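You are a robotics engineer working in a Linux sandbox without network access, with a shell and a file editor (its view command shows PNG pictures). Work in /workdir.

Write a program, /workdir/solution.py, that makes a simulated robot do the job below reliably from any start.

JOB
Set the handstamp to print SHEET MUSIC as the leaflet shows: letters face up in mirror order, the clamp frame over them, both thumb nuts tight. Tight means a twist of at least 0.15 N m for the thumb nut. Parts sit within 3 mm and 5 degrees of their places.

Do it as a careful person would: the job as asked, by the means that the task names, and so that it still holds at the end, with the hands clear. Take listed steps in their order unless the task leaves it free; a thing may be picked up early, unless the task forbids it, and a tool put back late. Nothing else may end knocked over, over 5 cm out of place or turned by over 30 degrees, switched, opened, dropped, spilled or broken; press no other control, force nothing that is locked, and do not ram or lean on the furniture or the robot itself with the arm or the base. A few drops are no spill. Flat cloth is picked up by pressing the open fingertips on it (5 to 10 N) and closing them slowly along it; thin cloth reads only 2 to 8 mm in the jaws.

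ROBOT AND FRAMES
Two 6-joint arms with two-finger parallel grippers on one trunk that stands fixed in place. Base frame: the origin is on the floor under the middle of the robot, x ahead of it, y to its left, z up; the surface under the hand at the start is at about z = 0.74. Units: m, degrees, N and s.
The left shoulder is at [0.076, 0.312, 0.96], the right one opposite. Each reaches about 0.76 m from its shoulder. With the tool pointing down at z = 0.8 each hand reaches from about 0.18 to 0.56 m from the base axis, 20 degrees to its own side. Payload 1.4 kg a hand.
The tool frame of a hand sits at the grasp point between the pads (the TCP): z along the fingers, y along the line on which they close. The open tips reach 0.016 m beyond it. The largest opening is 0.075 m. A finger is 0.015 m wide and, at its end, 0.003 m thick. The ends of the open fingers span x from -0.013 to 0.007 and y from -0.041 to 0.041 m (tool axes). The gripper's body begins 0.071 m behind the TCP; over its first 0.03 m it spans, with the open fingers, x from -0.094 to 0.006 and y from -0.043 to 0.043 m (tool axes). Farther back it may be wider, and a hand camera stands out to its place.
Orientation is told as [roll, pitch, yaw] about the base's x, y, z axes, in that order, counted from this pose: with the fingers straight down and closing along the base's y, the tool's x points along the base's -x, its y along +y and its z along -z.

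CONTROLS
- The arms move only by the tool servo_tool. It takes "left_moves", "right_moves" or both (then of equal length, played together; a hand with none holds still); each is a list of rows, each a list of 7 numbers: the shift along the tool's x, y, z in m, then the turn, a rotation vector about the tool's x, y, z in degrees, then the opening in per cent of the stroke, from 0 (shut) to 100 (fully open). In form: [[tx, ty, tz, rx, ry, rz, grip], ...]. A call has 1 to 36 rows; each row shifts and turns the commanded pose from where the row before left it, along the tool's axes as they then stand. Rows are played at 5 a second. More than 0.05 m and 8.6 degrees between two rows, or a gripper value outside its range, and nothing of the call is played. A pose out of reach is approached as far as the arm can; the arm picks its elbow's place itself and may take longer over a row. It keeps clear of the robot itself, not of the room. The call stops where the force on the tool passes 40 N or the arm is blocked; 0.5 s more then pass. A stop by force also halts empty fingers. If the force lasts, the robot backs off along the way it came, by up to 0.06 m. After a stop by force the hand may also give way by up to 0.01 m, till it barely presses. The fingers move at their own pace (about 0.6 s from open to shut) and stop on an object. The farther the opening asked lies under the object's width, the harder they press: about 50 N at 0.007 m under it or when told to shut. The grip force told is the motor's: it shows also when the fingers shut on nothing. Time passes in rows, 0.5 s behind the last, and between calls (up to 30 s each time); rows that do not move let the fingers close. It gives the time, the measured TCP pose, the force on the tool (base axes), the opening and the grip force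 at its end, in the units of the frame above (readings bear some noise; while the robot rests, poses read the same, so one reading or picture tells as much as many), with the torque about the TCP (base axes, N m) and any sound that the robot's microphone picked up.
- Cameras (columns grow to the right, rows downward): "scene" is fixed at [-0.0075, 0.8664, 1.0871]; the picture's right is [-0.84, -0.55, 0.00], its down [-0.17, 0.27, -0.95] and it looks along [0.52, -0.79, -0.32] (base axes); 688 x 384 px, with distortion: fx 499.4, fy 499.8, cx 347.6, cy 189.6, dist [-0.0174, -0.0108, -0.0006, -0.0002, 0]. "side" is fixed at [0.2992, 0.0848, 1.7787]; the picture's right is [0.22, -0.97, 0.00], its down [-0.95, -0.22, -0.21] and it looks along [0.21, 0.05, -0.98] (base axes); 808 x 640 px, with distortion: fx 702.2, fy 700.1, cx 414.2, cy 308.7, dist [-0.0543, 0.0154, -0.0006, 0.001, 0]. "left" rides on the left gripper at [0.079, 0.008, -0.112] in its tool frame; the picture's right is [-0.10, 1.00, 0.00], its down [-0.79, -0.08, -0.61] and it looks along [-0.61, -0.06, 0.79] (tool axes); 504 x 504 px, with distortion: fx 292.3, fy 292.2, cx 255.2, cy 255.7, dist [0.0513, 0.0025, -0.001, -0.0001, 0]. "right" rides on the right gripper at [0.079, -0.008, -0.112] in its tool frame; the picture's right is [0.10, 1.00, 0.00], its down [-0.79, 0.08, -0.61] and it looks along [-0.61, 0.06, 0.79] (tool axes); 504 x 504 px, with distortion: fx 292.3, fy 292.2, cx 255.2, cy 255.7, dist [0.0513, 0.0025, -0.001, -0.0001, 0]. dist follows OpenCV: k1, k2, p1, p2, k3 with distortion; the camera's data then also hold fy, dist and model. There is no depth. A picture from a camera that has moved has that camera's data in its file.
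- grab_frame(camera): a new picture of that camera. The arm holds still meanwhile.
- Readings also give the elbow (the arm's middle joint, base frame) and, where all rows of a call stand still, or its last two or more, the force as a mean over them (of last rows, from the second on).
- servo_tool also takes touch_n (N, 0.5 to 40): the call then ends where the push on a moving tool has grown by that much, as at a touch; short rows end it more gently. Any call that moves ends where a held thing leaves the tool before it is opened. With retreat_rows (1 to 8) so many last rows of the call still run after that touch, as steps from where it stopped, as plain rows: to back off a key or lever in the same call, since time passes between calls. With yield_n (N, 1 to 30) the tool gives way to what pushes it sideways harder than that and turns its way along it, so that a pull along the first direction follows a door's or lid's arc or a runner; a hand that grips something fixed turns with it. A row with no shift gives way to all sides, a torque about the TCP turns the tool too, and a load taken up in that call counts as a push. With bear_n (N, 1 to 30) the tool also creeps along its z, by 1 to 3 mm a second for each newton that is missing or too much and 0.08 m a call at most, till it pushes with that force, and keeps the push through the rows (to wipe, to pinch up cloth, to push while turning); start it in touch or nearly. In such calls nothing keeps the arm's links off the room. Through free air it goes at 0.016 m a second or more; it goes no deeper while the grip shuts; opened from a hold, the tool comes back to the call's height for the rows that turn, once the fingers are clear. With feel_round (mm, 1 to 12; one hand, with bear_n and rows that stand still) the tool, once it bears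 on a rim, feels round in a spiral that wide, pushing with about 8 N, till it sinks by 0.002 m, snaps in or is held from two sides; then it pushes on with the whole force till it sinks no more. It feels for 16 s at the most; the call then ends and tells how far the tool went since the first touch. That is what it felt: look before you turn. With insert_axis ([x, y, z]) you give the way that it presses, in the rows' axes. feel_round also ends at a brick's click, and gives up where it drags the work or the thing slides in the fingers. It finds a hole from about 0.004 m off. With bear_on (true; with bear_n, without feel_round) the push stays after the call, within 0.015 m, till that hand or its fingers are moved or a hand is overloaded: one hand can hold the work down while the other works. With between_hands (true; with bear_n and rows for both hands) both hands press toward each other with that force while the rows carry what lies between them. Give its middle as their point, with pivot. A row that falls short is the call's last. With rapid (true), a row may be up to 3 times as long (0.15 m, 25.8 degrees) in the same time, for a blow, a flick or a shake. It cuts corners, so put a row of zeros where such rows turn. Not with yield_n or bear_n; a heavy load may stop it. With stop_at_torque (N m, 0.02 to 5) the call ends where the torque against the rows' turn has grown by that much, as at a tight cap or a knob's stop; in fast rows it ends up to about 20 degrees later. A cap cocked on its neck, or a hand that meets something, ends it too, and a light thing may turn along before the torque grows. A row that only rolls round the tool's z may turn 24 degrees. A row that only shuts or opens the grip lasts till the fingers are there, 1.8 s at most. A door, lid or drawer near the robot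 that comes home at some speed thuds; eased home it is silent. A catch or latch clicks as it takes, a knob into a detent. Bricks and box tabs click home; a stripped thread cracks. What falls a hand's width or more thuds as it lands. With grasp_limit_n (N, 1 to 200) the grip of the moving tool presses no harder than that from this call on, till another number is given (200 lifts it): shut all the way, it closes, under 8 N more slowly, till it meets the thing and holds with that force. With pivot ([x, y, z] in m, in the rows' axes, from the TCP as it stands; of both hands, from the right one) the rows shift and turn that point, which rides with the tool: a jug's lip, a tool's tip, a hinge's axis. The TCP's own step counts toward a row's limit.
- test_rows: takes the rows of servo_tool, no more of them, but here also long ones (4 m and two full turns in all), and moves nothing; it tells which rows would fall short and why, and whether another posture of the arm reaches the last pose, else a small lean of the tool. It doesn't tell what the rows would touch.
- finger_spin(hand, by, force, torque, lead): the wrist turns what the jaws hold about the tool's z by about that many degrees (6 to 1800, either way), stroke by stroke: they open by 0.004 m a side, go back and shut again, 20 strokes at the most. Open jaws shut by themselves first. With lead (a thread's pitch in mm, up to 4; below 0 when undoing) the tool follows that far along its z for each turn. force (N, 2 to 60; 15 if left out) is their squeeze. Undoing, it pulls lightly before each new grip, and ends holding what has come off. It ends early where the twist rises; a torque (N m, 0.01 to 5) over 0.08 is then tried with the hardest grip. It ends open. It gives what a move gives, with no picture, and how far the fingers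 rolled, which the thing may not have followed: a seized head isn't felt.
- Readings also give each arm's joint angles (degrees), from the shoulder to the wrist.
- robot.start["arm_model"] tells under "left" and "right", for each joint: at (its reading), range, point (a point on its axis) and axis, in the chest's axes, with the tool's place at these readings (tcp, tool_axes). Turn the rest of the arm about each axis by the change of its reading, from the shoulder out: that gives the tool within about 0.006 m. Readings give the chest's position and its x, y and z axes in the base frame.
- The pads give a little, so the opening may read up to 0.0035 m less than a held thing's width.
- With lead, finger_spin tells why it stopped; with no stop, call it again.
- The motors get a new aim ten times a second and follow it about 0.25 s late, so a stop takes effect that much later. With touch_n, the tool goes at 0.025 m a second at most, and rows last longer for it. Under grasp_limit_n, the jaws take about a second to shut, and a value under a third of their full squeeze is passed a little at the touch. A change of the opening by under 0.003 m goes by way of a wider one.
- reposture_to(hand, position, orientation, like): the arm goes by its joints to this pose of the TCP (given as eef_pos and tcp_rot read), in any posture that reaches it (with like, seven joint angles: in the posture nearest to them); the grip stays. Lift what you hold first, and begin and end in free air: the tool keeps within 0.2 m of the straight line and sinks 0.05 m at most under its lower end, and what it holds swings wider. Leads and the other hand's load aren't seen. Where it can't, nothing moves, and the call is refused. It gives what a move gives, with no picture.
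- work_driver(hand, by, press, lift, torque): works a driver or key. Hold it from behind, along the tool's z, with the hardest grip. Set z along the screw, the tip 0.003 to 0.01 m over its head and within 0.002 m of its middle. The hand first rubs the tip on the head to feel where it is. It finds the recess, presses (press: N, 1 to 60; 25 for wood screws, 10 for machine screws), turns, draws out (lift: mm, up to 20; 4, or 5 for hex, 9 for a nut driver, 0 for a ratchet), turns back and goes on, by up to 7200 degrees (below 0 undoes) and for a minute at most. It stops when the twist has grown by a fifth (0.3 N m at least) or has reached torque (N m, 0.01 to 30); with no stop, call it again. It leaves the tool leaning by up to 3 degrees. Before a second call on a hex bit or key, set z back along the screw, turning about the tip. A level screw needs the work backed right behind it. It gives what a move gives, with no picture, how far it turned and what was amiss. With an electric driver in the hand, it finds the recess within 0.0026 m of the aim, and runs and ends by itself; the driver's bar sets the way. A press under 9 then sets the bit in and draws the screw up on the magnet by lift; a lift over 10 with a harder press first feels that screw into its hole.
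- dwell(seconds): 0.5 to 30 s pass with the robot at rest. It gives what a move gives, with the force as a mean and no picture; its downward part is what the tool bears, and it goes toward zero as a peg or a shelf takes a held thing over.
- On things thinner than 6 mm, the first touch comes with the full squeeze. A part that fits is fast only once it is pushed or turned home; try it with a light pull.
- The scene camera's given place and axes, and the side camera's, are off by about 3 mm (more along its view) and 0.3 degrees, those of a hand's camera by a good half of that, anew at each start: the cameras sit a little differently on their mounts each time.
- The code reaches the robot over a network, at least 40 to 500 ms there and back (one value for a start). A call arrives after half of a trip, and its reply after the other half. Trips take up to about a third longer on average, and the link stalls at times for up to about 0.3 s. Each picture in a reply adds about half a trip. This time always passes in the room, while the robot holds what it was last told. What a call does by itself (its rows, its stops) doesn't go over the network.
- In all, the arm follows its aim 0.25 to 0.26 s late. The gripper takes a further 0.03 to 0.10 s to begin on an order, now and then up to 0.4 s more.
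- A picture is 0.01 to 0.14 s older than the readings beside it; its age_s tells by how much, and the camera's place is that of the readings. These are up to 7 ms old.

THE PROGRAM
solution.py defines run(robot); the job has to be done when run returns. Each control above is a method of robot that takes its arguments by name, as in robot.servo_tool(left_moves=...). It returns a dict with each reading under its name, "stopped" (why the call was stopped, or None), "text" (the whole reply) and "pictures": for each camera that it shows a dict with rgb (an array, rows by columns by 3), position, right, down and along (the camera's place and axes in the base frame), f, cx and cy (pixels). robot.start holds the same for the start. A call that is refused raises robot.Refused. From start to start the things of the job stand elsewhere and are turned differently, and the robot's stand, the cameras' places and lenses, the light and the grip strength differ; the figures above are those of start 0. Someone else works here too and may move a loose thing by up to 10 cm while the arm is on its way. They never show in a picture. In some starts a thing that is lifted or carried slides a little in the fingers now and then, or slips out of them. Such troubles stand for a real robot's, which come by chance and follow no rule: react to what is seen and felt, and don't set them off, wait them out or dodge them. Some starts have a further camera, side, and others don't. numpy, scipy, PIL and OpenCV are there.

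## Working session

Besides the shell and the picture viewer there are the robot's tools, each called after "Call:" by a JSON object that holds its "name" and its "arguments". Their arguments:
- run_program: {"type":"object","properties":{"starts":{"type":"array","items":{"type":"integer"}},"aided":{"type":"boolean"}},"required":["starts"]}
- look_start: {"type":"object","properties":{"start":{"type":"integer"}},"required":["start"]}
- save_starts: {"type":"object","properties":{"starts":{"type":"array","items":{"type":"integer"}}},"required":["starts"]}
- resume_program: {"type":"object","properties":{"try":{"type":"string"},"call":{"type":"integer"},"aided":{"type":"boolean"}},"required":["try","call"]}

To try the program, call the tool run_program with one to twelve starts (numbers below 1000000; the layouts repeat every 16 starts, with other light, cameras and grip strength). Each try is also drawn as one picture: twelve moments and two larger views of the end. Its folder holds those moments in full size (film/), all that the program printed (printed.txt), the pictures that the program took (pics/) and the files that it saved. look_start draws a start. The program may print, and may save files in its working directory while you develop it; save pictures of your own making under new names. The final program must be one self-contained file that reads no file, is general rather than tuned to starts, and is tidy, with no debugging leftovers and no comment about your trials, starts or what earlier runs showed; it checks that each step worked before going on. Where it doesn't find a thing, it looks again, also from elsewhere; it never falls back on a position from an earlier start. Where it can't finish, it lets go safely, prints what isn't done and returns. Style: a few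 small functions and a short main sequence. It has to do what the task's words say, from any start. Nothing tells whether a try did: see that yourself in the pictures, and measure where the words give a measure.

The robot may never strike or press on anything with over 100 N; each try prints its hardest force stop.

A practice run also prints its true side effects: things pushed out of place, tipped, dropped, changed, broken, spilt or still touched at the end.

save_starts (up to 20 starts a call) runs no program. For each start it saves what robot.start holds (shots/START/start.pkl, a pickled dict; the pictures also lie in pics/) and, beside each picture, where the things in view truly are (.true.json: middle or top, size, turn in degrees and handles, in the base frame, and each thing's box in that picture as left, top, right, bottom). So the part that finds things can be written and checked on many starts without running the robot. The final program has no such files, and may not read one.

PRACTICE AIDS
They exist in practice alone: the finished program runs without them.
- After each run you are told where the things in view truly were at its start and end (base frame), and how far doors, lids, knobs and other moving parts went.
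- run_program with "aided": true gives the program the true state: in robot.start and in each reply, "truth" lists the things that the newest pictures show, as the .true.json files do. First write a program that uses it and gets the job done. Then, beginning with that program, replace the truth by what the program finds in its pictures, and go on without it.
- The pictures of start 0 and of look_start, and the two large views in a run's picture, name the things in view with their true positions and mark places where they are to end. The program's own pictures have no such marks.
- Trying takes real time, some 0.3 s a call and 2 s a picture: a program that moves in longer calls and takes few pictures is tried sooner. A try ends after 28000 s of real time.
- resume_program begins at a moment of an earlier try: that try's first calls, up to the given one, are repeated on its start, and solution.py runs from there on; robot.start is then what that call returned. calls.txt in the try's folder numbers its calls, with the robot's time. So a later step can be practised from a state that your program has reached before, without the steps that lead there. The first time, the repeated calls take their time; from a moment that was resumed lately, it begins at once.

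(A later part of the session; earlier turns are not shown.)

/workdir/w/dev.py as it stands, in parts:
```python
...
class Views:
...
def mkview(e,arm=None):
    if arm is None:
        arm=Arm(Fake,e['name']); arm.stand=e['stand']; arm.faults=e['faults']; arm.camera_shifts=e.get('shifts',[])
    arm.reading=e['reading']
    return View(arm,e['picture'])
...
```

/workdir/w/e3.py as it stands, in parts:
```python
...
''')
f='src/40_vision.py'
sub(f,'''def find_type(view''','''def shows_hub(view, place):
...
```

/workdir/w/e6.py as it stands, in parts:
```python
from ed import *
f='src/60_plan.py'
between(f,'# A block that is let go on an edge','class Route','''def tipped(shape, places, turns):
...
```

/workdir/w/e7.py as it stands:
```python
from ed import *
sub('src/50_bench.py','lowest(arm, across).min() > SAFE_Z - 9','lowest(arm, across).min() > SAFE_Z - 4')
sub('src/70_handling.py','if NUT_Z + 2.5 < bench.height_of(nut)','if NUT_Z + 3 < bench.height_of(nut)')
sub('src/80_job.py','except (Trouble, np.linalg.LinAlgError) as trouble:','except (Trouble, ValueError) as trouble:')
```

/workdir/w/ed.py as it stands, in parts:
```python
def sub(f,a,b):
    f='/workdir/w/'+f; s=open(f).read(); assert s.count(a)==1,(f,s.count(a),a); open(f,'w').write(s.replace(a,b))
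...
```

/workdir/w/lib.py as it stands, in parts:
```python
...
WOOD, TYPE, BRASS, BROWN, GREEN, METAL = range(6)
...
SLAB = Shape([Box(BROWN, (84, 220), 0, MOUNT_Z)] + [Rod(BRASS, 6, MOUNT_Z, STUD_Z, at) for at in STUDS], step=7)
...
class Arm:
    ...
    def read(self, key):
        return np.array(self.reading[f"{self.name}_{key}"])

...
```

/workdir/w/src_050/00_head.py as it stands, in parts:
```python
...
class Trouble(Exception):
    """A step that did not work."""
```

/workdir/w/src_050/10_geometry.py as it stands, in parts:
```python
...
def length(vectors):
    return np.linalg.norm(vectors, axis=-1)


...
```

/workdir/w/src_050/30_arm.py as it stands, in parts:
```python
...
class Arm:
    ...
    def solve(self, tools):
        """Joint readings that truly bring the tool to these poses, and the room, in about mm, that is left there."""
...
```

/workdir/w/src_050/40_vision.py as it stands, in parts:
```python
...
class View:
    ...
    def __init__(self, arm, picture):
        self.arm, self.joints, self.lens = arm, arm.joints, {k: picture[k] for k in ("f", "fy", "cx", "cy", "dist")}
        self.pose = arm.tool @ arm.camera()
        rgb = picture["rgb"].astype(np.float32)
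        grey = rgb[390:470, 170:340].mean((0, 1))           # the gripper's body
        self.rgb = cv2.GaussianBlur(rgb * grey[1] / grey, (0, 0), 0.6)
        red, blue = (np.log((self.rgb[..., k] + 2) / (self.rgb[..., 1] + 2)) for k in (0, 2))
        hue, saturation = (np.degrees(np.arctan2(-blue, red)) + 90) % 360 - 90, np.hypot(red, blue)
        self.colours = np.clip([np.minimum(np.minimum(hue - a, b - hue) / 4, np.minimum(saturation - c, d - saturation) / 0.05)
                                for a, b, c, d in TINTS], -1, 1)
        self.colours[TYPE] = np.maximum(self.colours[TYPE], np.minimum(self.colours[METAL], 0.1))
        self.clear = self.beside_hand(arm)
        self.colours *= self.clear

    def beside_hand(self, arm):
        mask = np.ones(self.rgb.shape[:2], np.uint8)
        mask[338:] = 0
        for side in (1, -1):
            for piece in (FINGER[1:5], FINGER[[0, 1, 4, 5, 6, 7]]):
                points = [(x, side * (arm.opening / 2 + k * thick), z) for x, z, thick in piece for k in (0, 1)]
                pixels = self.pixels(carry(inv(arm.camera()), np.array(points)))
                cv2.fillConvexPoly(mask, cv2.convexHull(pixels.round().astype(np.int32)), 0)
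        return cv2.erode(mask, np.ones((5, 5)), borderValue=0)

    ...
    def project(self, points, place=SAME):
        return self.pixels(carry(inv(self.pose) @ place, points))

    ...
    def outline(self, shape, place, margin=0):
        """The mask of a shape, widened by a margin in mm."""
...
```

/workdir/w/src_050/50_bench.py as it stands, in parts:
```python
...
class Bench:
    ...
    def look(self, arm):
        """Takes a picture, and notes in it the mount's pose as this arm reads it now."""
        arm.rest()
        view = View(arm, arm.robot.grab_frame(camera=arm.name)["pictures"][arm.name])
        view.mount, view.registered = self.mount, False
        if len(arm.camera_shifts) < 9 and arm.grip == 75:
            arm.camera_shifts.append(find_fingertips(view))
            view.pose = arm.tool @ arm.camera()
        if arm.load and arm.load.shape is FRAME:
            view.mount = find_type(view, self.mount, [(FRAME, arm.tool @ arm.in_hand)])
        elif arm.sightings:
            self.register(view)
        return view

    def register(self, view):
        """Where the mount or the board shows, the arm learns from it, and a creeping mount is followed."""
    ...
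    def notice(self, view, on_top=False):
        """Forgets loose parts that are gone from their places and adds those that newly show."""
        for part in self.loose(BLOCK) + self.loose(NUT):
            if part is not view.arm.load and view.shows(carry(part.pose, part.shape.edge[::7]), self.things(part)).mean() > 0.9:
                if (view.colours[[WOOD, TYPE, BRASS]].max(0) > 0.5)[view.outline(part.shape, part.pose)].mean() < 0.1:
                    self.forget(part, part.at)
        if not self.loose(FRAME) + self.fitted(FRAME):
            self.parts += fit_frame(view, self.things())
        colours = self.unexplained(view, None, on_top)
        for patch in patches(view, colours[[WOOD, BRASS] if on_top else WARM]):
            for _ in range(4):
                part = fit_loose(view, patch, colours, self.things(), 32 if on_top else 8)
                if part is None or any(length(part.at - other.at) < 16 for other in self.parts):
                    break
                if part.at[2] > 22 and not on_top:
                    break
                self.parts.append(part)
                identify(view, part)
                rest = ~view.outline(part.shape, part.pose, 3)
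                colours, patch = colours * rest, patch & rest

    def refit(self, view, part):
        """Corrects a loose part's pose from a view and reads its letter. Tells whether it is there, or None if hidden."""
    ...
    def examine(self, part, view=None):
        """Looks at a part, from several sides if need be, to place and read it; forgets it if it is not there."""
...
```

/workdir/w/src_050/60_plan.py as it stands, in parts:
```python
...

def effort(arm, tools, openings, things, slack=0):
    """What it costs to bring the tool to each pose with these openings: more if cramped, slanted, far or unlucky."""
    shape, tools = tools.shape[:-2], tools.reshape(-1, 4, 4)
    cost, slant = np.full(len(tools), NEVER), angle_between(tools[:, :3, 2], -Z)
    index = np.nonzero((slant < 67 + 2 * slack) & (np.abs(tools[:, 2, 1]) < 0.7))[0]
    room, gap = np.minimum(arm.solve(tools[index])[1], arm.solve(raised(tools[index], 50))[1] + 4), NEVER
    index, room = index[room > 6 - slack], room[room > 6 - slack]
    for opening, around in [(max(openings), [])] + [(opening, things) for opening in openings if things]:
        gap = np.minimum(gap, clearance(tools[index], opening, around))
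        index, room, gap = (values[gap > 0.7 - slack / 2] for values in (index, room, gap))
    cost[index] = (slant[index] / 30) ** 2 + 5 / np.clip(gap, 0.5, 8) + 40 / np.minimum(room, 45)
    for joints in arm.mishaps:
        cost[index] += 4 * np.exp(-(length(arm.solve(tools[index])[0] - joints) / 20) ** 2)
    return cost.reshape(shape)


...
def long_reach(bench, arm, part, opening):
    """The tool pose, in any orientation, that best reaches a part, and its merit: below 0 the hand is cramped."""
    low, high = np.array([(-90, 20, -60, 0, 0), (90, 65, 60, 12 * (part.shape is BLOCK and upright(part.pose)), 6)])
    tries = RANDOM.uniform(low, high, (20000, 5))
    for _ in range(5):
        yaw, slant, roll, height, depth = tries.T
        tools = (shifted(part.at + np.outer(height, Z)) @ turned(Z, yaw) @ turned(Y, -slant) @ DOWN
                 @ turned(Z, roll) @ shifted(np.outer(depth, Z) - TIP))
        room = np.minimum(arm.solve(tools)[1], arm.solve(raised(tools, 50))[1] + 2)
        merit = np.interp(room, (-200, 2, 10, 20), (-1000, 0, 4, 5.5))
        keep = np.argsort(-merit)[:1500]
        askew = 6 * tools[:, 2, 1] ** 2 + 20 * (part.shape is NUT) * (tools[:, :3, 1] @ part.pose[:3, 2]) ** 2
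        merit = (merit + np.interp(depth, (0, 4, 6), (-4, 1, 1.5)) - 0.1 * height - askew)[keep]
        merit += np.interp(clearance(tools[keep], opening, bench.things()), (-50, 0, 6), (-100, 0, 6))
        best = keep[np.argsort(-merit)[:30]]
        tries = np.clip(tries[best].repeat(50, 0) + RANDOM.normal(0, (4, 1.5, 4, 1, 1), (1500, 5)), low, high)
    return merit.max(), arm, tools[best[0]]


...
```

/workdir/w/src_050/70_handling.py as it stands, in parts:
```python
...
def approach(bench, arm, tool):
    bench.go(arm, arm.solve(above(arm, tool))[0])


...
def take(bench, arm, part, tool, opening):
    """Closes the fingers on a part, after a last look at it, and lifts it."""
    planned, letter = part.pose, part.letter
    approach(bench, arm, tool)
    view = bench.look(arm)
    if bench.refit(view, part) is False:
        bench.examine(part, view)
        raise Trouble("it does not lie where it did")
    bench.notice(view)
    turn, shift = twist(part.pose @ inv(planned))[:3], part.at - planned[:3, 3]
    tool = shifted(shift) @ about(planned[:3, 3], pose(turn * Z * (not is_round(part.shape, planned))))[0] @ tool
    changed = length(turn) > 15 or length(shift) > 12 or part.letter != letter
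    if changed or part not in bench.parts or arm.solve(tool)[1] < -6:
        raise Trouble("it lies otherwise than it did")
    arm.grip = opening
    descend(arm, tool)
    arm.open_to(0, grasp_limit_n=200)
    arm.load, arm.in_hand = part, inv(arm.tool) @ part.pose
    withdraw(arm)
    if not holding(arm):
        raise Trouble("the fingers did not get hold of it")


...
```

```bash
cd /workdir/w; cat src/00_head.py src/10_geometry.py src/20_shapes.py src/30_arm.py; cat t82.py t86.py ed.py build.py
```

```text
"""Sets the handstamp: letter blocks into the mount, the clamp frame over them, the thumb nuts tight.

Lengths are in mm and angles in degrees; poses are 4 x 4 matrices. Unless said otherwise they are
told in the bench frame: its origin lies on the board under the middle of the mount as that is first
seen, x runs across the rows and away from the robot, y along the rows to the left and z up.
"""
from dataclasses import dataclass

import cv2
import numpy as np
from scipy.optimize import least_squares
from scipy.spatial.transform import Rotation

ROWS = {20: "SHEET", -20: "MUSIC"}      # x of a row of pockets: its word, which runs to the left
X, Y, Z = np.eye(3)
SAME = np.eye(4)
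RANDOM = np.random.default_rng(0)


class Trouble(Exception):
    """A step that did not work."""


# ---------------------------------------------------------------------------------------- geometry

def pose(turn=(0, 0, 0), shift=(0, 0, 0)):
    """Poses from rotation vectors and shifts."""
    turn, shift = np.broadcast_arrays(np.asarray(turn, float), np.asarray(shift, float))
    result = np.zeros(turn.shape[:-1] + (4, 4))
    matrices = Rotation.from_rotvec(np.radians(turn.reshape(-1, 3))).as_matrix()
    result[..., :3, :3] = matrices.reshape(turn.shape + (3,))
    result[..., :3, 3] = shift
    result[..., 3, 3] = 1
    return result


def turned(axis, angles):
    return pose(np.multiply.outer(angles, axis))


def shifted(shift):
    return pose(shift=shift)


def twist(poses):
    """Rotation vectors and shifts of poses, six numbers each."""
    turn = Rotation.from_matrix(poses[..., :3, :3].reshape(-1, 3, 3)).as_rotvec(degrees=True)
    return np.concatenate([turn.reshape(poses.shape[:-2] + (3,)), poses[..., :3, 3]], -1)


def nudged(start, change):
    """A pose turned about its own origin and shifted, both along the outer axes."""
    result = pose(change[..., :3]) @ start
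    result[..., :3, 3] = start[..., :3, 3] + change[..., 3:]
    return result


def carry(poses, points):
    """Points, given in the frame of each pose, in the outer frame."""
    return points @ np.swapaxes(poses[..., :3, :3], -1, -2) + poses[..., None, :3, 3]


def combos(*pose_lists):
    """All products of one pose from each list."""
    result = np.eye(4)[None]
    for poses in pose_lists:
        result = (result[:, None] @ np.reshape(poses, (1, -1, 4, 4))).reshape(-1, 4, 4)
    return result


def length(vectors):
    return np.linalg.norm(vectors, axis=-1)


def unit(vectors):
    return vectors / (length(vectors)[..., None] + 1e-9)


def angle_between(a, b):
    return np.degrees(np.arccos(np.clip((unit(a) * unit(b)).sum(-1), -1, 1)))


def grid(*axes):
    return np.stack(np.meshgrid(*axes, indexing="ij"), -1).reshape(-1, len(axes))


inv = np.linalg.inv


# ------------------------------------------------------------------------------------------ shapes

WOOD, TYPE, BRASS, BROWN, GREEN, METAL = range(6)


class Box:
    """An upright box: its colour, its size in x and y, its bottom and top, and its middle."""

    def __init__(self, colour, size, bottom, top, at=(0, 0)):
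        self.colour = colour
        self.middle = np.array([*at, (bottom + top) / 2])
        self.half = np.array([*size, top - bottom]) / 2

    def excess(self, points):
        return np.abs(points - self.middle) - self.half

    def distance(self, points):
        excess = self.excess(points)
        return length(np.maximum(excess, 0)) + np.minimum(excess.max(-1), 0)

    def ticks(self, axis, step):
        count = int(np.ceil(2 * self.half[axis] / step))
        return (np.arange(count) + 0.5) * 2 / count - 1

    def edges(self, step):
        """Rows of a point on an edge and the normals of the two faces that meet there."""
        axes = np.eye(3)
        return [(self.middle + self.half * (t * axes[k] + a + b), a, b)
                for k in range(3) for t in self.ticks(k, step)
                for a in (axes[k - 1], -axes[k - 1]) for b in (axes[k - 2], -axes[k - 2])]

    def patches(self, step):
        """Rows of a point on a face and the normal there, as long as the patch is large."""
        rows, axes = [], np.eye(3)
        for k in range(3):
            spots = grid(self.ticks(k - 1, step), self.ticks(k - 2, step))
            area = 4 * self.half[k - 1] * self.half[k - 2] / len(spots)
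            rows += [(self.middle + self.half * (n + u * axes[k - 1] + v * axes[k - 2]), n * area)
                     for u, v in spots for n in (axes[k], -axes[k])]
        return rows


class Rod(Box):
    """An upright cylinder."""

    def __init__(self, colour, diameter, bottom, top, at=(0, 0)):
        super().__init__(colour, (diameter, diameter), bottom, top, at)

    def excess(self, points):
        offset = points - self.middle
        return np.stack([length(offset[..., :2]), np.abs(offset[..., 2])], -1) - self.half[1:]

    def spokes(self, step):
        count = max(10, int(2 * np.pi * self.half[0] / step))
        return turned(Z, np.arange(count) * 360 / count)[:, :3, 0]

    def edges(self, step):
        return [(self.middle + self.half * (a + b), a, b) for a in self.spokes(step) for b in (Z, -Z)]

    def patches(self, step):
        spokes, heights, rings = self.spokes(step), self.ticks(2, step), (self.ticks(0, 2 * step) + 1) / 2
        arc = 2 * np.pi * self.half[0] / len(spokes)
        side = [(self.middle + self.half * (a + t * Z), a * arc * 2 * self.half[2] / len(heights))
                for a in spokes for t in heights]
        return side + [(self.middle + self.half * (r * a + b), b * arc * r * self.half[0] / len(rings))
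                       for a in spokes for r in rings for b in (Z, -Z)]


class Shape:
    """Solids less holes, with points along the edges and coloured patches on the surface."""

    def __init__(self, solids, holes=(), step=3):
        self.solids, self.holes = solids, holes
        points, a, b = np.moveaxis([row for s in (*solids, *holes) for row in s.edges(step / 2)], 1, 0)
        filled = sum(self.distance(points + 0.1 * (i * a + j * b)) < 0 for i in (1, -1) for j in (1, -1))
        self.edge, self.along = points[filled == 1], np.cross(a, b)[filled == 1]
        rows = [(*row, np.full(3, s.colour)) for s in solids for row in s.patches(step)]
        points, normals, colours = np.moveaxis(rows, 1, 0)
        outer = (self.distance(points + 0.1 * unit(normals)) > 0) & (self.distance(points - 0.1 * unit(normals)) < 0)
        self.patch, self.normal, self.colour = points[outer], normals[outer], colours[outer, 0].astype(int)
        self.radius = length(self.edge).max()

    def distance(self, points):
        distance = np.min([s.distance(points) for s in self.solids], 0)
        return np.max([distance] + [-h.distance(points) for h in self.holes], 0)

    def hides(self, points, eye):
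        """Whether the shape stands between each point and the eye."""
        steps = np.array([0.6, 1.5, 3, 5, 8, 12, 17, 23, 30, 38, 48])[:, None, None]
        return (self.distance(points + steps * unit(eye - points)) < -0.02).any(0)


TABLE_Z, POCKET_Z, MOUNT_Z, FRAME_Z, NUT_Z, STUD_Z = -7, 14, 24, 27, 40, 42
PITCH, STUDS = 21.5, ((0, 92), (0, -92))
POCKETS = [(letter, (x, (k - 2) * PITCH)) for x, word in ROWS.items() for k, letter in enumerate(word)]

BOARD = Shape([Box(GREEN, (240, 720), TABLE_Z, 0, (30, 0))], step=24)
STUD = Shape([Rod(BRASS, 6, MOUNT_Z, STUD_Z)])
SLAB = Shape([Box(BROWN, (84, 220), 0, MOUNT_Z)] + [Rod(BRASS, 6, MOUNT_Z, STUD_Z, at) for at in STUDS], step=7)
MOUNT = Shape(SLAB.solids, [Box(BROWN, (24.8, 18.8), POCKET_Z, MOUNT_Z, at) for _, at in POCKETS], step=6)
REST = Shape([Box(WOOD, (72, 100), 0, 14, (102, 0))], step=8)
FRAME = Shape([Box(METAL, size, -3, 3) for size in ((76, 124), (28, 212))],
              [Box(METAL, (19.3, 106), -3, 3, (x, 0)) for x in ROWS] + [Rod(METAL, 7.5, -3, 3, at) for at in STUDS], step=5)
BLOCK = Shape([Box(WOOD, (24, 18), -18, -8), Box(WOOD, (18, 18), -8, 15), Box(TYPE, (16.4, 16.4), 15, 16.7)])
NUT = Shape([Rod(BRASS, 25.5, -4, 4), Rod(BRASS, 23.5, -5, 5), Rod(BRASS, 13.5, -10, -5)], [Rod(BRASS, 6, -10, 5)])


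# --------------------------------------------------------------------------------------------- arm

UPPER_ARM, FOREARM, WRIST_LINK, SHOULDER_AHEAD = 264, 252, 73.9, 20.2
ELBOW_BEND, LEAST_BEND = 13.77, 7       # the elbow's reading when it is straight, and how far it keeps from that
WRIST_TO_TCP = np.array([44, 0, 166.35])
JOINT_RANGE = np.array([(-120, 120), (-88, 118), (ELBOW_BEND + LEAST_BEND, 175), (-88, 88), (2, 178), (-118, 118)])
STIFFNESS = np.radians([80, 80, 80, 10, 10, 10]) * 1000     # of the joints, in N mm a degree
DEAD_BAND = np.array([0.16, 0.35, 0.25, 0.22, 0.18, 0.17])  # how far friction keeps each joint behind its aim
CAMERA_PLACE = {"left": pose((-28.45, -31.36, 91.76), (78.9, 7.9, -111.9)),
                "right": pose((-30.57, -27.72, 81.08), (79.0, -7.7, -111.6))}
# How far the truth may lie from the readings: joint zeros, the camera's mount, the shoulder's place.
FAULT_SIZE = np.array([0.1, 1, 1, 3, 3, 3] + [0.15] * 3 + [0.3] * 3 + [0.7, 0.7, 3, 25, 25, 10])
BASE_PLATE = Box(METAL, (400, 2000), -167, -103, (-100, 0))     # the robot's own, in a shoulder's frame
# Outline of a finger in the tool frame: x, z, and the finger's thickness there.
FINGER = np.array([(7, -50, 25), (7, -13, 7), (7, 16, 2.5), (-6, 16, 2.5), (-30, -10, 6),
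                   (-50, -28, 8), (-75, -43, 8), (-97, -50, 25)])


def hand_points(opening, step=4):
    """Points along the hand's edges, in the tool frame."""
    outline = np.vstack([np.linspace(a, b, int(length(a - b) / step / (1 if max(a[1], b[1]) > 0 else 2.2)) + 2)[:-1]
                         for a, b in zip(FINGER, np.roll(FINGER, -1, 0))])
    fingers = [(x, side * (opening / 2 + k * thick), z) for x, z, thick in outline for side in (1, -1) for k in (0, 1)]
    return np.vstack([fingers, grid(np.linspace(-95, 6, 6 if step < 9 else 2), np.linspace(-43, 43, 5), (-66,)),
                      grid((-95, 6), (-50, 50), (-100,)), grid((-80, -8), (-35, 35), (-130, -160, -190)),
                      [(x, y, z) for x, z in ((70, -118), (88, -104), (103, -119)) for y in (-22, 0, 22)]])


HULL = hand_points(50, 99)


class Arm:
    """One arm: its kinematics, its faults as learnt from sightings of the mount, and its moves."""

    def __init__(self, robot, name):
        self.robot, self.name, self.side = robot, name, 1 if name == "left" else -1
        self.shoulder = shifted(1000 * np.array(robot.start["chest position"]) + (60, 300 * self.side, 0))
        self.stand = self.shoulder.copy()
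        self.faults, self.sightings, self.camera_shifts = np.zeros(18), [], []
        self.reading, self.grip, self.load, self.in_hand = robot.start, 75, None, None
        self.told, self.mishaps, self.still = self.joints, [], False
        self.aim = None         # while it pushes on something: the joint angles that it strives for

    def forward(self, joints):
        """Tool poses in the shoulder's frame."""
        swing, lift, elbow, pitch, side, roll = np.moveaxis(joints, -1, 0)
        return (turned(Z, -self.side * swing) @ shifted(SHOULDER_AHEAD * X)
                @ turned(Y, lift) @ shifted(UPPER_ARM * Z)
                @ turned(Y, elbow - ELBOW_BEND) @ shifted(FOREARM * Z)
                @ turned(Y, pitch + ELBOW_BEND) @ shifted(WRIST_LINK * Z)
                @ turned(X, self.side * (90 - side)) @ turned(Z, -self.side * roll) @ shifted(WRIST_TO_TCP))

    def inverse(self, tools, least_bend=0):
        """Joint angles that come nearest to tool poses in the shoulder's frame, and the reach left over."""
        x, y, z = np.moveaxis(tools[..., :3, 3] - tools[..., :3, :3] @ WRIST_TO_TCP, -1, 0)
        swing = np.arctan2(y, x)
        ahead = np.cos(swing)[..., None] * tools[..., 0, :3] + np.sin(swing)[..., None] * tools[..., 1, :3]
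        aside = np.cos(swing)[..., None] * tools[..., 1, :3] - np.sin(swing)[..., None] * tools[..., 0, :3]
        slope = np.arctan2(ahead[..., 2], tools[..., 2, 2]) % (2 * np.pi)
        out = np.hypot(x, y) - SHOULDER_AHEAD - WRIST_LINK * np.sin(slope)
        up = z - WRIST_LINK * np.cos(slope)
        span = np.hypot(out, up)
        bend = np.arccos(np.clip((span ** 2 - UPPER_ARM ** 2 - FOREARM ** 2) / (2 * UPPER_ARM * FOREARM), -1, 1))
        bend = np.maximum(bend, np.radians(least_bend))
        lift = np.arctan2(out, up) - np.arctan2(FOREARM * np.sin(bend), UPPER_ARM + FOREARM * np.cos(bend))
        joints = np.stack([-self.side * swing, lift, bend, slope - lift - bend,
                           self.side * np.arcsin(np.clip(aside[..., 2], -1, 1)),
                           -self.side * np.arctan2(aside[..., 0], aside[..., 1])], -1)
        return np.degrees(joints) + (0, 0, ELBOW_BEND, -ELBOW_BEND, 90, 0), UPPER_ARM + FOREARM - span

    def read(self, key):
        return np.array(self.reading[f"{self.name}_{key}"])

    @property
    def joints(self):
        tool = shifted(1000 * self.read("eef_pos"))
        tool[:3, :3] = Rotation.from_euler("xyz", self.read("tcp_rot"), degrees=True).as_matrix() * (-1, 1, -1)
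        return self.inverse(inv(self.shoulder) @ tool)[0]

    @property
    def opening(self):
        return 1000 * float(self.read("opening"))

    @property
    def tool(self):
        return self.tool_at(self.joints)

    def tool_at(self, joints, faults=None):
        faults = self.faults if faults is None else faults
        return nudged(self.stand, faults[12:]) @ self.forward(joints + faults[:6])

    def camera(self, faults=None):
        """The camera's pose in the tool frame."""
        measured = np.median(self.camera_shifts or [np.zeros(6)], 0) + (self.faults if faults is None else faults)[6:12]
        return CAMERA_PLACE[self.name] @ pose(measured[:3], measured[3:])

    def solve(self, tools):
        """Joint readings that truly bring the tool to these poses, and the room, in about mm, that is left there."""
        tools = inv(nudged(self.stand, self.faults[12:])) @ tools
        joints, spare = self.inverse(tools, LEAST_BEND + self.faults[2])
        joints = joints - self.faults[:6]
        to_ends = np.minimum(joints - JOINT_RANGE[:, 0], JOINT_RANGE[:, 1] - joints).min(-1)
        room = np.array(np.minimum(3 * to_ends, 2 * spare))
        near = (room > 0) & (np.minimum(tools[..., 0, 3], carry(tools, [-WRIST_TO_TCP])[..., 0, 0]) < 270)
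        gap = BASE_PLATE.distance(carry(self.forward(joints[near]), HULL)).min(-1)
        room[near] = np.minimum(room[near], 2 * (gap - 12))
        return joints, room

    def learn(self, joints, bench_in_camera, information):
        """Adds a sighting of the bench and fits the faults to all sightings."""
        play = np.diag([0.1, 0.1, 0.1, 0.7, 0.7, 0.7]) ** 2
        weight = np.linalg.cholesky(inv(inv(information + 1e-6 * np.eye(6)) + play)).T
        self.sightings.append((joints, bench_in_camera, weight))
        joints, benches, weights = map(np.array, zip(*self.sightings))

        def misfit(faults):
            errors = twist(self.tool_at(joints, faults) @ self.camera(faults) @ benches)
            errors = (weights @ errors[..., None])[..., 0]
            softened = errors / (1 + (length(errors)[:, None] / 6) ** 2) ** 0.25
            return np.concatenate([softened.ravel(), faults / FAULT_SIZE])

        self.faults = least_squares(misfit, self.faults, x_scale=FAULT_SIZE, max_nfev=12).x

    def play(self, rows, **options):
        """Plays rows of (turn, shift) with the present grip; tells why they were stopped, if so."""
        rows = [[*map(float, row[3:] / 1000), *map(float, row[:3]), float(self.grip) / 0.75] for row in rows]
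        for first in range(0, len(rows), 36):
            try:
                self.reading = self.robot.servo_tool(**{f"{self.name}_moves": rows[first:first + 36]}, **options)
            except self.robot.Refused as refusal:
                raise Trouble(f"a move was refused ({refusal})") from refusal
            self.still = False
            if self.reading["stopped"]:
                return self.reading["stopped"]
        return None

    def follow(self, waypoints, pace=35, **options):
        """Goes through joint readings, straight in the joints' space, by pace mm a row at most."""
        last = self.joints if self.aim is None else self.aim
        lag = np.clip(self.told - last, -DEAD_BAND, DEAD_BAND)
        path = [last + lag]
        for goal in np.clip(waypoints, *JOINT_RANGE.T):
            lag, last = np.clip(lag + 3 * (goal - last), -DEAD_BAND, DEAD_BAND), goal
            fine = self.forward(np.linspace(path[-1], goal + lag, 12))
            step = twist(inv(fine[:-1]) @ fine[1:])
            count = 11 * max(length(step[:, :3]).max() / 7.5, length(step[:, 3:]).max() / pace)
            path += list(np.linspace(path[-1], goal + lag, int(count) + 2)[1:])
        path[-1:] = path[-2] + np.outer((0.6, 0.9, 1, 1), path[-1] - path[-2])      # ease to a stop
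        tools, self.told, self.aim = self.forward(np.array(path)), path[-1], None
        return self.play(twist(inv(tools[:-1]) @ tools[1:]), **options)

    def push(self, stages, point, pace=5, **options):
        """Goes through stages of (tool pose, force), bending the soft joints so that a point pushes with that force."""
        aims = []
        for tool, force in stages:
            joints = self.solve(tool)[0]
            levers = (carry(self.tool_at(joints + 0.01 * np.eye(6)), [point]) - carry(self.tool_at(joints), [point]))[:, 0]
            aims.append(joints + np.degrees(levers / 0.01) @ force / STIFFNESS)
        stopped = self.follow(aims, pace, **options)
        self.aim = None if stopped else aims[-1]
        return stopped

    def move(self, goal, pace=20, **options):
        """Moves the tool straight to a pose."""
        start = self.tool
        change = np.concatenate([twist(goal @ inv(start))[:3], goal[:3, 3] - start[:3, 3]])
        shares = np.linspace(0, 1, int(length(change) / pace) + 2)[1:, None]
        stopped = self.follow(self.solve(nudged(start, shares * change))[0], 45, **options)
        if self.short_of(goal) > 3:
            self.rest()
        return stopped

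    def short_of(self, goal):
        return length(twist(inv(goal) @ self.tool))

    def settle(self, goal, within):
        """Makes good what the tool has fallen short of a goal, as far as that is in reach."""
        goal = self.tool_at(np.clip(self.solve(goal)[0], *JOINT_RANGE.T))
        for leniency in (1, 1, 1.3, 1.6, 2):
            if self.short_of(goal) > within * leniency:
                self.move(goal)

    def rest(self):
        """Waits until the arm has stopped swaying."""
        for _ in range(6):
            if not self.still:
                before, self.reading = self.tool, self.robot.dwell(seconds=0.5)
                self.still = self.short_of(before) < 0.6

    def open_to(self, width, **options):
        self.grip = float(np.clip(width, 0, 75))
        self.play(np.zeros((1, 6)), **options)


from dev import *
ims=[]
for run,ks,at in [('050_start40',(42,43,44,45),(176,-57,12)),('050_start43',(81,120,121,122),(176,-164,10)),('050_start49',(53,54,55,56),(-156,-36,11)),('050_start52',(93,94,95,96),(-102,285,4))]:
    V=Views(run)
    for k in ks:
        e=V[k]; v=mkview(e); b=modern(e['bench']); v.mount=b.mount
        p=min(b.parts,key=lambda p:length(p.at-at)); around=b.things(p); col=b.unexplained(v,p,True)
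        fit=fit_resting(v,p.shape,p.pose,col,around)
        tint=v.match(p.shape,fit.pose,v.colours)/(v.match(p.shape,fit.pose,np.ones_like(v.colours))+1)
        t=f"s{fit.support:.2f} t{tint:.2f} {plausible(v,p.shape,fit)}"
        print(run,k,t,'shown %.2f'%v.shows(carry(p.pose,p.shape.edge),around).mean(),fit.pose[:3,3].round(1),'ang %.0f d %.0f'%(angle_between(v.pose[:3,3]-p.at,Z),length(v.pose[:3,3]-p.at)))
        ims.append(label(label(zoom(v,[(p.shape,fit.pose)],np.array(at,float),36,300),f"{run[4:]} {k}"),t,34))
sheet(ims,4)
from dev import *
# survey views of whole runs: noticed parts against the truth
t0=time.time()
for n in map(int,sys.argv[2:]):
    V=Views(f'{sys.argv[1]}_start{n}'); T=[t for t in truth(n) if 'nut' in t['name'] or 'letter' in t['name']]; b=None
    for k in range(19,min(40,len(V))):
        e=V[k]
        if e['load'] or len(e['bench'].arms[1].sightings)<9 and k<20: 
            if e['load']: break
        if e['call']>int([l for l in open(V.d+'/log.txt') if l.startswith('== step0')][0].split()[3]): break
        if b is None: b=modern(e['bench']); b.parts=b.parts[:1]
        v=mkview(e); v.mount=b.mount; b.notice(v)
    bad=[]; hit=set(); read=0
    for p in b.parts[1:]:
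        i=min(range(len(T)),key=lambda i:length(T[i]['at']-p.at)); t=T[i]; d=length((t['at']-p.at)[:2]); tilt=angle_between(p.pose[:3,2],Z); hit.add(i) if d<15 else 0
        read+=bool(p.letter)
        if d>8 or abs(tilt-t['tilt'])>20 or (p.shape is NUT)!=('nut' in t['name']) or p.letter and p.letter!=t['name'][7].upper(): bad.append(f"{kind(p.shape)}{p.letter or ''}~{t['name'][:8]} {d:.0f}mm {tilt:.0f}/{t['tilt']}")
    print(n,'found',len(hit),'/',len(T),'read',read,bad,round(time.time()-t0),flush=True)
def sub(f,a,b):
    f='/workdir/w/'+f; s=open(f).read(); assert s.count(a)==1,(f,s.count(a),a); open(f,'w').write(s.replace(a,b))
def between(f,a,b,new):
    f='/workdir/w/'+f; s=open(f).read(); assert s.count(a)==1,(f,s.count(a),a); i=s.index(a); j=s.index(b,i+len(a)) if b else len(s); open(f,'w').write(s[:i]+new+s[j:])
import glob,sys
src=''.join(open(f).read() for f in sorted(glob.glob('/workdir/w/src/*.py'))).rstrip()+'\n'
open('/workdir/w/lib.py','w').write(src)
if 'final' in sys.argv: open('/workdir/solution.py','w').write(src)
print(len(src.splitlines()),'lines')
```

```bash
cd /workdir/w; cat > e1.py <<'EOF'
from ed import *
sub('src/40_vision.py','''        self.colours[TYPE] = np.maximum(self.colours[TYPE], np.minimum(self.colours[METAL], 0.1))
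''','''        self.admit(TYPE, np.minimum(self.colours[[METAL, BROWN]].max(0), 0.1))      # the plate around a letter
        self.admit(BRASS, np.where(rgb[..., :2].min(-1) > 245, 0.25, -1))           # glare
''')
sub('src/40_vision.py','''    def beside_hand(self, arm):''','''    def admit(self, colour, least):
        self.colours[colour] = np.maximum(self.colours[colour], least)

    def allow_for_shade(self):
        """Wood in the shade is nearly as brown as the mount, so beside the mount brown may be wood."""
        self.admit(WOOD, np.where(self.outline(SLAB, self.mount, 3), -1, np.minimum(self.colours[BROWN], 0.5)))

    def beside_hand(self, arm):''')
sub('src/50_bench.py','''            self.register(view)
        return view
''','''            self.register(view)
        view.allow_for_shade()
        return view
''')
sub('src/50_bench.py','''.max(0) > 0.5)[view.outline(part.shape''','''.max(0) > 0.2)[view.outline(part.shape''')
sub('src/70_handling.py','''    if bench.refit(view, part) is False:
        bench.examine(part, view)
        raise Trouble("it does not lie where it did")
    bench.notice(view)
''','''    if in_doubt := bench.refit(view, part) is False:
        bench.examine(part)
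    else:
        bench.notice(view)
''')
sub('src/70_handling.py','''        raise Trouble("it lies otherwise than it did")
''','''        raise Trouble("it lies otherwise than it did")
    if in_doubt:
        approach(bench, arm, tool)
''')
sub('src/60_plan.py','''    for joints in arm.mishaps:
        cost[index] += 4 * np.exp(-(length(arm.solve(tools[index])[0] - joints) / 20) ** 2)
    return cost.reshape(shape)
''','''    cost[index] += 4 * unlucky(arm, tools[index])
    return cost.reshape(shape)
''')
sub('src/60_plan.py','''def effort(arm, tools''','''def unlucky(arm, tools):
    """How often the present step has gone wrong in postures like those for these tool poses."""
    joints = arm.solve(tools)[0] if arm.mishaps else None
    return sum(np.exp(-(length(joints - mishap) / 20) ** 2) for mishap in arm.mishaps)


def effort(arm, tools''')
sub('src/60_plan.py','''        best = keep[np.argsort(-merit)[:30]]
''','''        best = keep[np.argsort(2 * unlucky(arm, tools[keep]) - merit)[:30]]
''')
EOF
python3 e1.py; python3 build.py; grep -n "def mkview" -A14 dev.py; sed -i 's/v.mount=b.mount;/v.mount=b.mount; v.allow_for_shade();/; s/v.mount=b.mount$/v.mount=b.mount; v.allow_for_shade()/' t82.py t86.py; OMP_NUM_THREADS=1 python3 t82.py
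```

```text
1778 lines
39:def mkview(e,arm=None):
40-    if arm is None:
41-        arm=Arm(Fake,e['name']); arm.stand=e['stand']; arm.faults=e['faults']; arm.camera_shifts=e.get('shifts',[])
42-    arm.reading=e['reading']
43-    return View(arm,e['picture'])
44-def overlay(view,items,sc=2,col=(0,255,255)):
45-    im=cv2.resize(np.clip(view.rgb[:,:,::-1]*1.2,0,255).astype(np.uint8),None,fx=sc,fy=sc,interpolation=cv2.INTER_CUBIC)
46-    for shape,P in items:
47-        e=shape.edge; e=e[~shape.hides(e,(inv(P)@view.pose)[:3,3])]; u=view.project(e,P); u=u[view.sees(u)]
48-        for a in (u+.5)*sc-.5: im[max(0,int(round(a[1]))),max(0,int(round(a[0])))]=col
49-    c,_=cv2.findContours(cv2.resize(view.clear,None,fx=sc,fy=sc),cv2.RETR_LIST,cv2.CHAIN_APPROX_SIMPLE); cv2.drawContours(im,c,-1,(255,0,255),1)
50-    return im
51-def sheet(ims,nc,out='/workdir/w/a.png'):
52-    ims=list(ims)
53-    while len(ims)%nc: ims.append(ims[0]*0)
050_start40 42 s0.62 t0.48 True shown 0.81 [174.4 -55.4  12.5] ang 56 d 175
050_start40 43 s0.53 t0.47 True shown 1.00 [175.6 -56.9  11.5] ang 26 d 234
050_start40 44 s0.65 t0.53 True shown 0.93 [176.4 -58.1  12.3] ang 59 d 175
050_start40 45 s0.51 t0.46 True shown 1.00 [175.8 -57.3  11.8] ang 26 d 235
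050_start43 81 s0.14 t0.52 False shown 1.00 [ 174.7 -163.5    6.8] ang 45 d 189
050_start43 120 s0.27 t0.42 False shown 1.00 [ 176.1 -158.2    9.7] ang 20 d 220
050_start43 121 s0.53 t0.56 True shown 1.00 [ 176.1 -163.8    9.6] ang 26 d 237
050_start43 122 s0.40 t0.42 True shown 1.00 [ 175.8 -158.5   10. ] ang 22 d 220
050_start49 53 s0.44 t0.40 True shown 1.00 [-156.8  -34.4   10.9] ang 8 d 204
050_start49 54 s0.60 t0.63 True shown 1.00 [-157.7  -35.9   11.6] ang 32 d 233
050_start49 55 s0.45 t0.45 True shown 1.00 [-156.9  -34.6   11. ] ang 14 d 209
050_start49 56 s0.63 t0.63 True shown 1.00 [-157.2  -35.8   11.1] ang 32 d 236
050_start52 93 s0.33 t-0.26 False shown 1.00 [-103.3  287.9    4.1] ang 49 d 185
050_start52 94 s0.61 t0.89 True shown 1.00 [-102.1  284.3    3.6] ang 26 d 227
050_start52 95 s0.31 t-0.21 False shown 1.00 [-102.8  287.3    4.8] ang 50 d 183
050_start52 96 s0.64 t0.91 True shown 1.00 [-102.3  284.6    4.2] ang 26 d 226
```

```bash
cd /workdir/w; OMP_NUM_THREADS=1 python3 t86.py 050 40 43 49 52 38 42
```

```text
40 found 12 / 12 read 7 [] 15
43 found 11 / 12 read 5 ['NUT~thumb nu 1mm 31/0', 'NUT~thumb nu 2mm 43/0', 'BLOCK~letter s 15mm 87/0'] 27
49 found 12 / 12 read 10 [] 41
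52 found 12 / 12 read 10 [] 55
38 found 12 / 12 read 7 [] 65
42 found 12 / 12 read 9 [] 75
```

View /workdir/w/a.png

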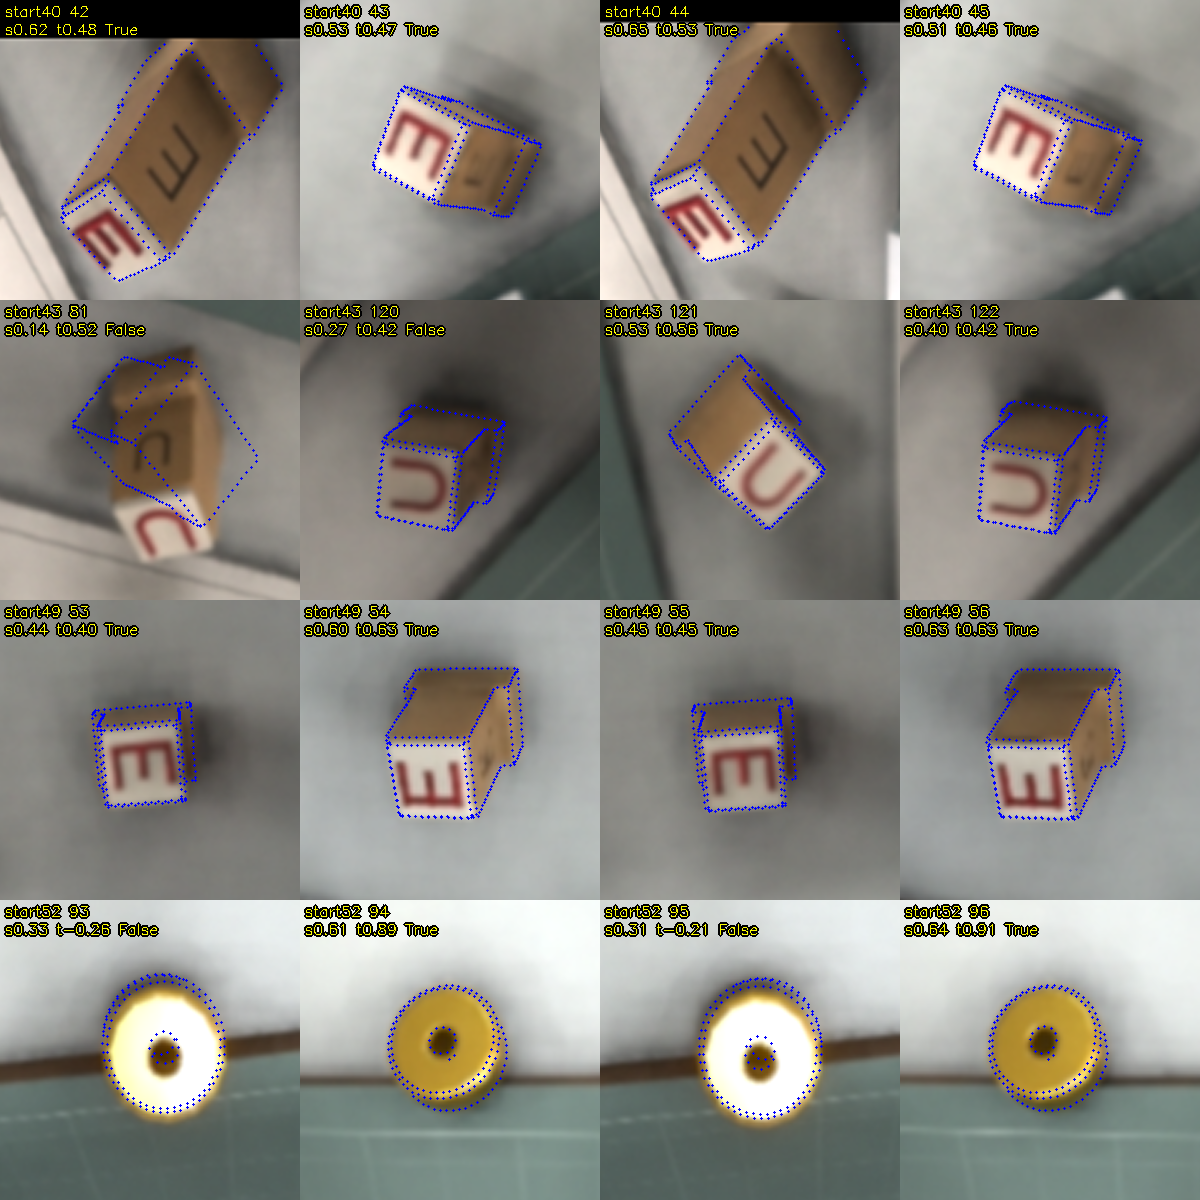

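```bash
cd /workdir/w; cat > t87.py <<'EOF'
from dev import *
V=Views('050_start52')
for k in (93,95):
    e=V[k]; v=mkview(e); rgb=e['picture']['rgb']
    u=v.project(np.array([(-102+x,285+y,8.) for x,y in ((8,0),(-8,0),(0,8),(0,-8))])).round().astype(int)
    print([rgb[b,a].tolist() for a,b in u], rgb.max((0,1)))
EOF
OMP_NUM_THREADS=1 python3 t87.py; grep -n "^[A-Za-z].*: " /workdir/tries/050_start43/printed.txt 2>/dev/null | head -40; ls /workdir
```

```text
[[245, 247, 198], [246, 247, 205], [246, 248, 248], [204, 185, 107]] [251 250 253]
[[245, 247, 230], [247, 248, 237], [246, 248, 252], [248, 246, 198]] [253 251 255]
pics
runs
shots
solution.py
start0
stub.py
stub2.py
w
```

```bash
cd /workdir/w; python3 - <<'EOF'
from ed import *
sub('src/40_vision.py','> 245, 0.25','> 242, 0.25')
EOF
python3 build.py; python3 -m pyflakes lib.py 2>&1 | head; awk 'length>125{print FILENAME": "FNR": "length}' lib.py | wc -l; awk 'length>130{print FNR": "length": "$0}' lib.py; python3 - <<'EOF'
import re,ast
s=open('lib.py').read(); t=ast.parse(s)
names=[n.name for n in ast.walk(t) if isinstance(n,(ast.FunctionDef,ast.ClassDef))]+[x.id for n in t.body if isinstance(n,ast.Assign) for tg in n.targets for x in ast.walk(tg) if isinstance(x,ast.Name)]
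print([n for n in names if len(re.findall(r'\b'+n+r'\b',s))<2])
print(sorted([(n.end_lineno-n.lineno+1,n.name) for n in ast.walk(t) if isinstance(n,ast.FunctionDef)])[-8:])
EOF
grep -n -i "trial\|start[0-9]\|debug\|earlier run" lib.py; cat t22.py | head -40
```

```text
1778 lines
python3.13: No module named pyflakes
16
1024: 133:             for turn in (0, 90 if upright(rest) else 180) if shape is BLOCK else range(0, 360, 360 if is_round(shape, rest) else 45):
1037: 133:         fits = [refine(view, [(shape, SAME)], start, spread, seek(view, shape, start, spread, colours)[0], around, (3, 2, 1.5, 1.5))]
1438: 134:         places = combos(free_spots(bench, part), turned(Z, np.arange(0, 360, 15)), at_rest(part.shape, shifted(-part.at) @ part.pose))
['run']
[(20, 'allow_stops'), (20, 'fit_loose'), (20, 'notice'), (20, 'set_letter'), (23, 'seat_block'), (23, 'start_nut'), (23, 'take'), (33, 'tighten')]
from dev import *
import json
def world(n,dx=0):
    b=Bench(type('R',(),{'start':{**Fake.start,'left_opening':.075,'right_opening':.075}})); T=truth(n)
    m=[t for t in T if t['name']=='stamp mount'][0]
    for a in b.arms: a.stand=shifted(-1000*np.array([m['centre'][0]+dx/1000,m['centre'][1],.747]))@a.shoulder
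    for t in T:
        g=ground(t['at'][None])[0]; at=np.array([*t['at'][:2],g])
        if 'letter' in t['name']:
            rest=RESTING[BLOCK][{0:0,90:1,97:2}[t['tilt']]]
            b.parts.append(Part(BLOCK,shifted(at)@turned(Z,t['yaw']+90)@rest,t['name'][7].upper()))
        elif 'nut' in t['name']: b.parts.append(Part(NUT,shifted(at)@RESTING[NUT][0]))
    return b
if __name__=='__main__':
  for n in map(int,sys.argv[1:]):
    b=world(n); print('== layout',n,b.arms[0].stand[:3,3]); t0=time.time(); allo=[]
    jobs=[(l,pocket_goals(l,at)) for l,at in POCKETS]+[('F',np.array([shifted(np.outer((56, 40), Z)) @ turned(Z, turn) for turn in (0, 180)]))]+[('N',shifted(np.array([*at,NUT_Z]) + np.outer((20, 6), Z))@spins(NUT,15)[:,None]) for at in STUDS]
    for letter,goals in jobs:
        p=b.loose(FRAME)[0] if letter=='F' else min(b.loose(NUT),key=lambda p:length(p.at-goals[0,-1,:3,3])) if letter=='N' else [p for p in b.parts if p.letter==letter and not p.done][0]; out=[]
        try:
            for k in range(5):
                r=Route(b,p,goals); first=r.first_pick()
                if not first:
                    m=max(long_reach(b,a,p,44 if p.shape is NUT or upright(p.pose) else 58)[0] for a in b.arms); out.append(f'fetch{m:.0f}'); p.pose=at_rest(p.shape,free_spots(b,p)[0]@shifted(-p.at)@p.pose); continue
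                arm,tool,g=first; arm.load=p; arm.in_hand=inv(g)
                P,goal=r.next_place(arm); sd='' if not goal else ' +-'[int(np.sign(round(P[0,0,2],3)))]; P=P[-1] if goal else P; arm.load=None; t2=P@g; p.pose=P if goal else at_rest(p.shape,P)
                e=lambda T:f"{arm.solve(T)[0][2]-ELBOW_BEND:.0f}"
                out.append(f"{arm.name[0]}{desc(tool).split()[0][2:]}/{e(tool)}>{desc(t2).split()[0][2:]}/{e(t2)}{sd.strip()}")
                if goal: break
        except Trouble as e: out.append('FAIL '+str(e)); p.pose=goals[0,-1]; arm.load=None
        if letter=='F': p.pose=shifted(27*Z)
        p.done=True; allo.append(letter+':'+','.join(out))
        if letter=='N':
            p.pose=shifted((*p.at[:2],NUT_Z)); a,s=plan_stroke(b,p); allo.append(f"st{a.name[0]}{len(s)}{desc(s[0]).split()[0]}/{(a.solve(s)[0][:,2]-ELBOW_BEND).min():.0f}")
    print(' '.join(allo),round(time.time()-t0),flush=True)
```

```bash
cd /workdir/w; grep -n '.\{126,\}' src/*.py
```

```text
src/40_vision.py:19:        self.colours = np.clip([np.minimum(np.minimum(hue - a, b - hue) / 4, np.minimum(saturation - c, d - saturation) / 0.05)
src/40_vision.py:79:            rim = np.array([row[0] for row in solid.edges(9)]) if isinstance(solid, Rod) else solid.middle + solid.half * corners
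src/40_vision.py:161:    corners = np.array([(7, 51.9, -30), (7, 44.5, -12.4), (7, 39.7, 14.5), (6.3, 37.3, 14.5), (-5.4, 37.5, 16), (-30, 38.5, -10)])
src/40_vision.py:166:    fit = fit_edges(view, edge, along, view.pose @ inv(drawn), spread_of([0.4] * 3 + [5] * 3), np.zeros(6), (10, 8, 5, 3, 2, 1.5))
src/40_vision.py:217:                       for a, b in zip(stroke, stroke[1:]) for point in np.linspace(a, b, int(length(np.subtract(a, b))) + 1)])
src/50_bench.py:195:            cost = np.maximum(np.abs(slants - slant), 35 - slant) - 0.5 * np.minimum(length(joints[:, None] - unlike).min(1), 90)
src/50_bench.py:208:            fit = fit_mount(view, shifted(spot * (1, 1, 0)), [3, 3, 20, 25, 25, 12], pieces if arm.sightings else [(BOARD, SAME)])
src/50_bench.py:243:            if part is not view.arm.load and view.shows(carry(part.pose, part.shape.edge[::7]), self.things(part)).mean() > 0.9:
src/50_bench.py:319:                    fits = [refine(view, [(part.shape, SAME)], seen_as @ part.pose, spread_of(sizes), rise * np.eye(6)[5], around)
src/50_bench.py:353:    count, labels, stats, middles = cv2.connectedComponentsWithStats(cv2.morphologyEx(warm, cv2.MORPH_CLOSE, np.ones((5, 5))))
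src/50_bench.py:402:            for turn in (0, 90 if upright(rest) else 180) if shape is BLOCK else range(0, 360, 360 if is_round(shape, rest) else 45):
src/50_bench.py:415:        fits = [refine(view, [(shape, SAME)], start, spread, seek(view, shape, start, spread, colours)[0], around, (3, 2, 1.5, 1.5))]
src/60_plan.py:237:    return shifted((-side * back, back, up)) @ about(foot_corner(place, side), pose(lean * np.array([5, 6 * side, 0])))[0] @ place
src/70_handling.py:104:        places = combos(free_spots(bench, part), turned(Z, np.arange(0, 360, 15)), at_rest(part.shape, shifted(-part.at) @ part.pose))
src/70_handling.py:207:    return [(way * x, way * y, height) for x, y in ((1, 0), (1, 0), (-1, 0), (-1, 0), (0, 1), (0, 1), (0, -1), (0, -1), (0, 0))]
src/80_job.py:81:            advance(bench, frame, np.array([shifted(np.outer((56, 40), Z)) @ turned(Z, turn) for turn in (0, 180)]), seat_frame)
```

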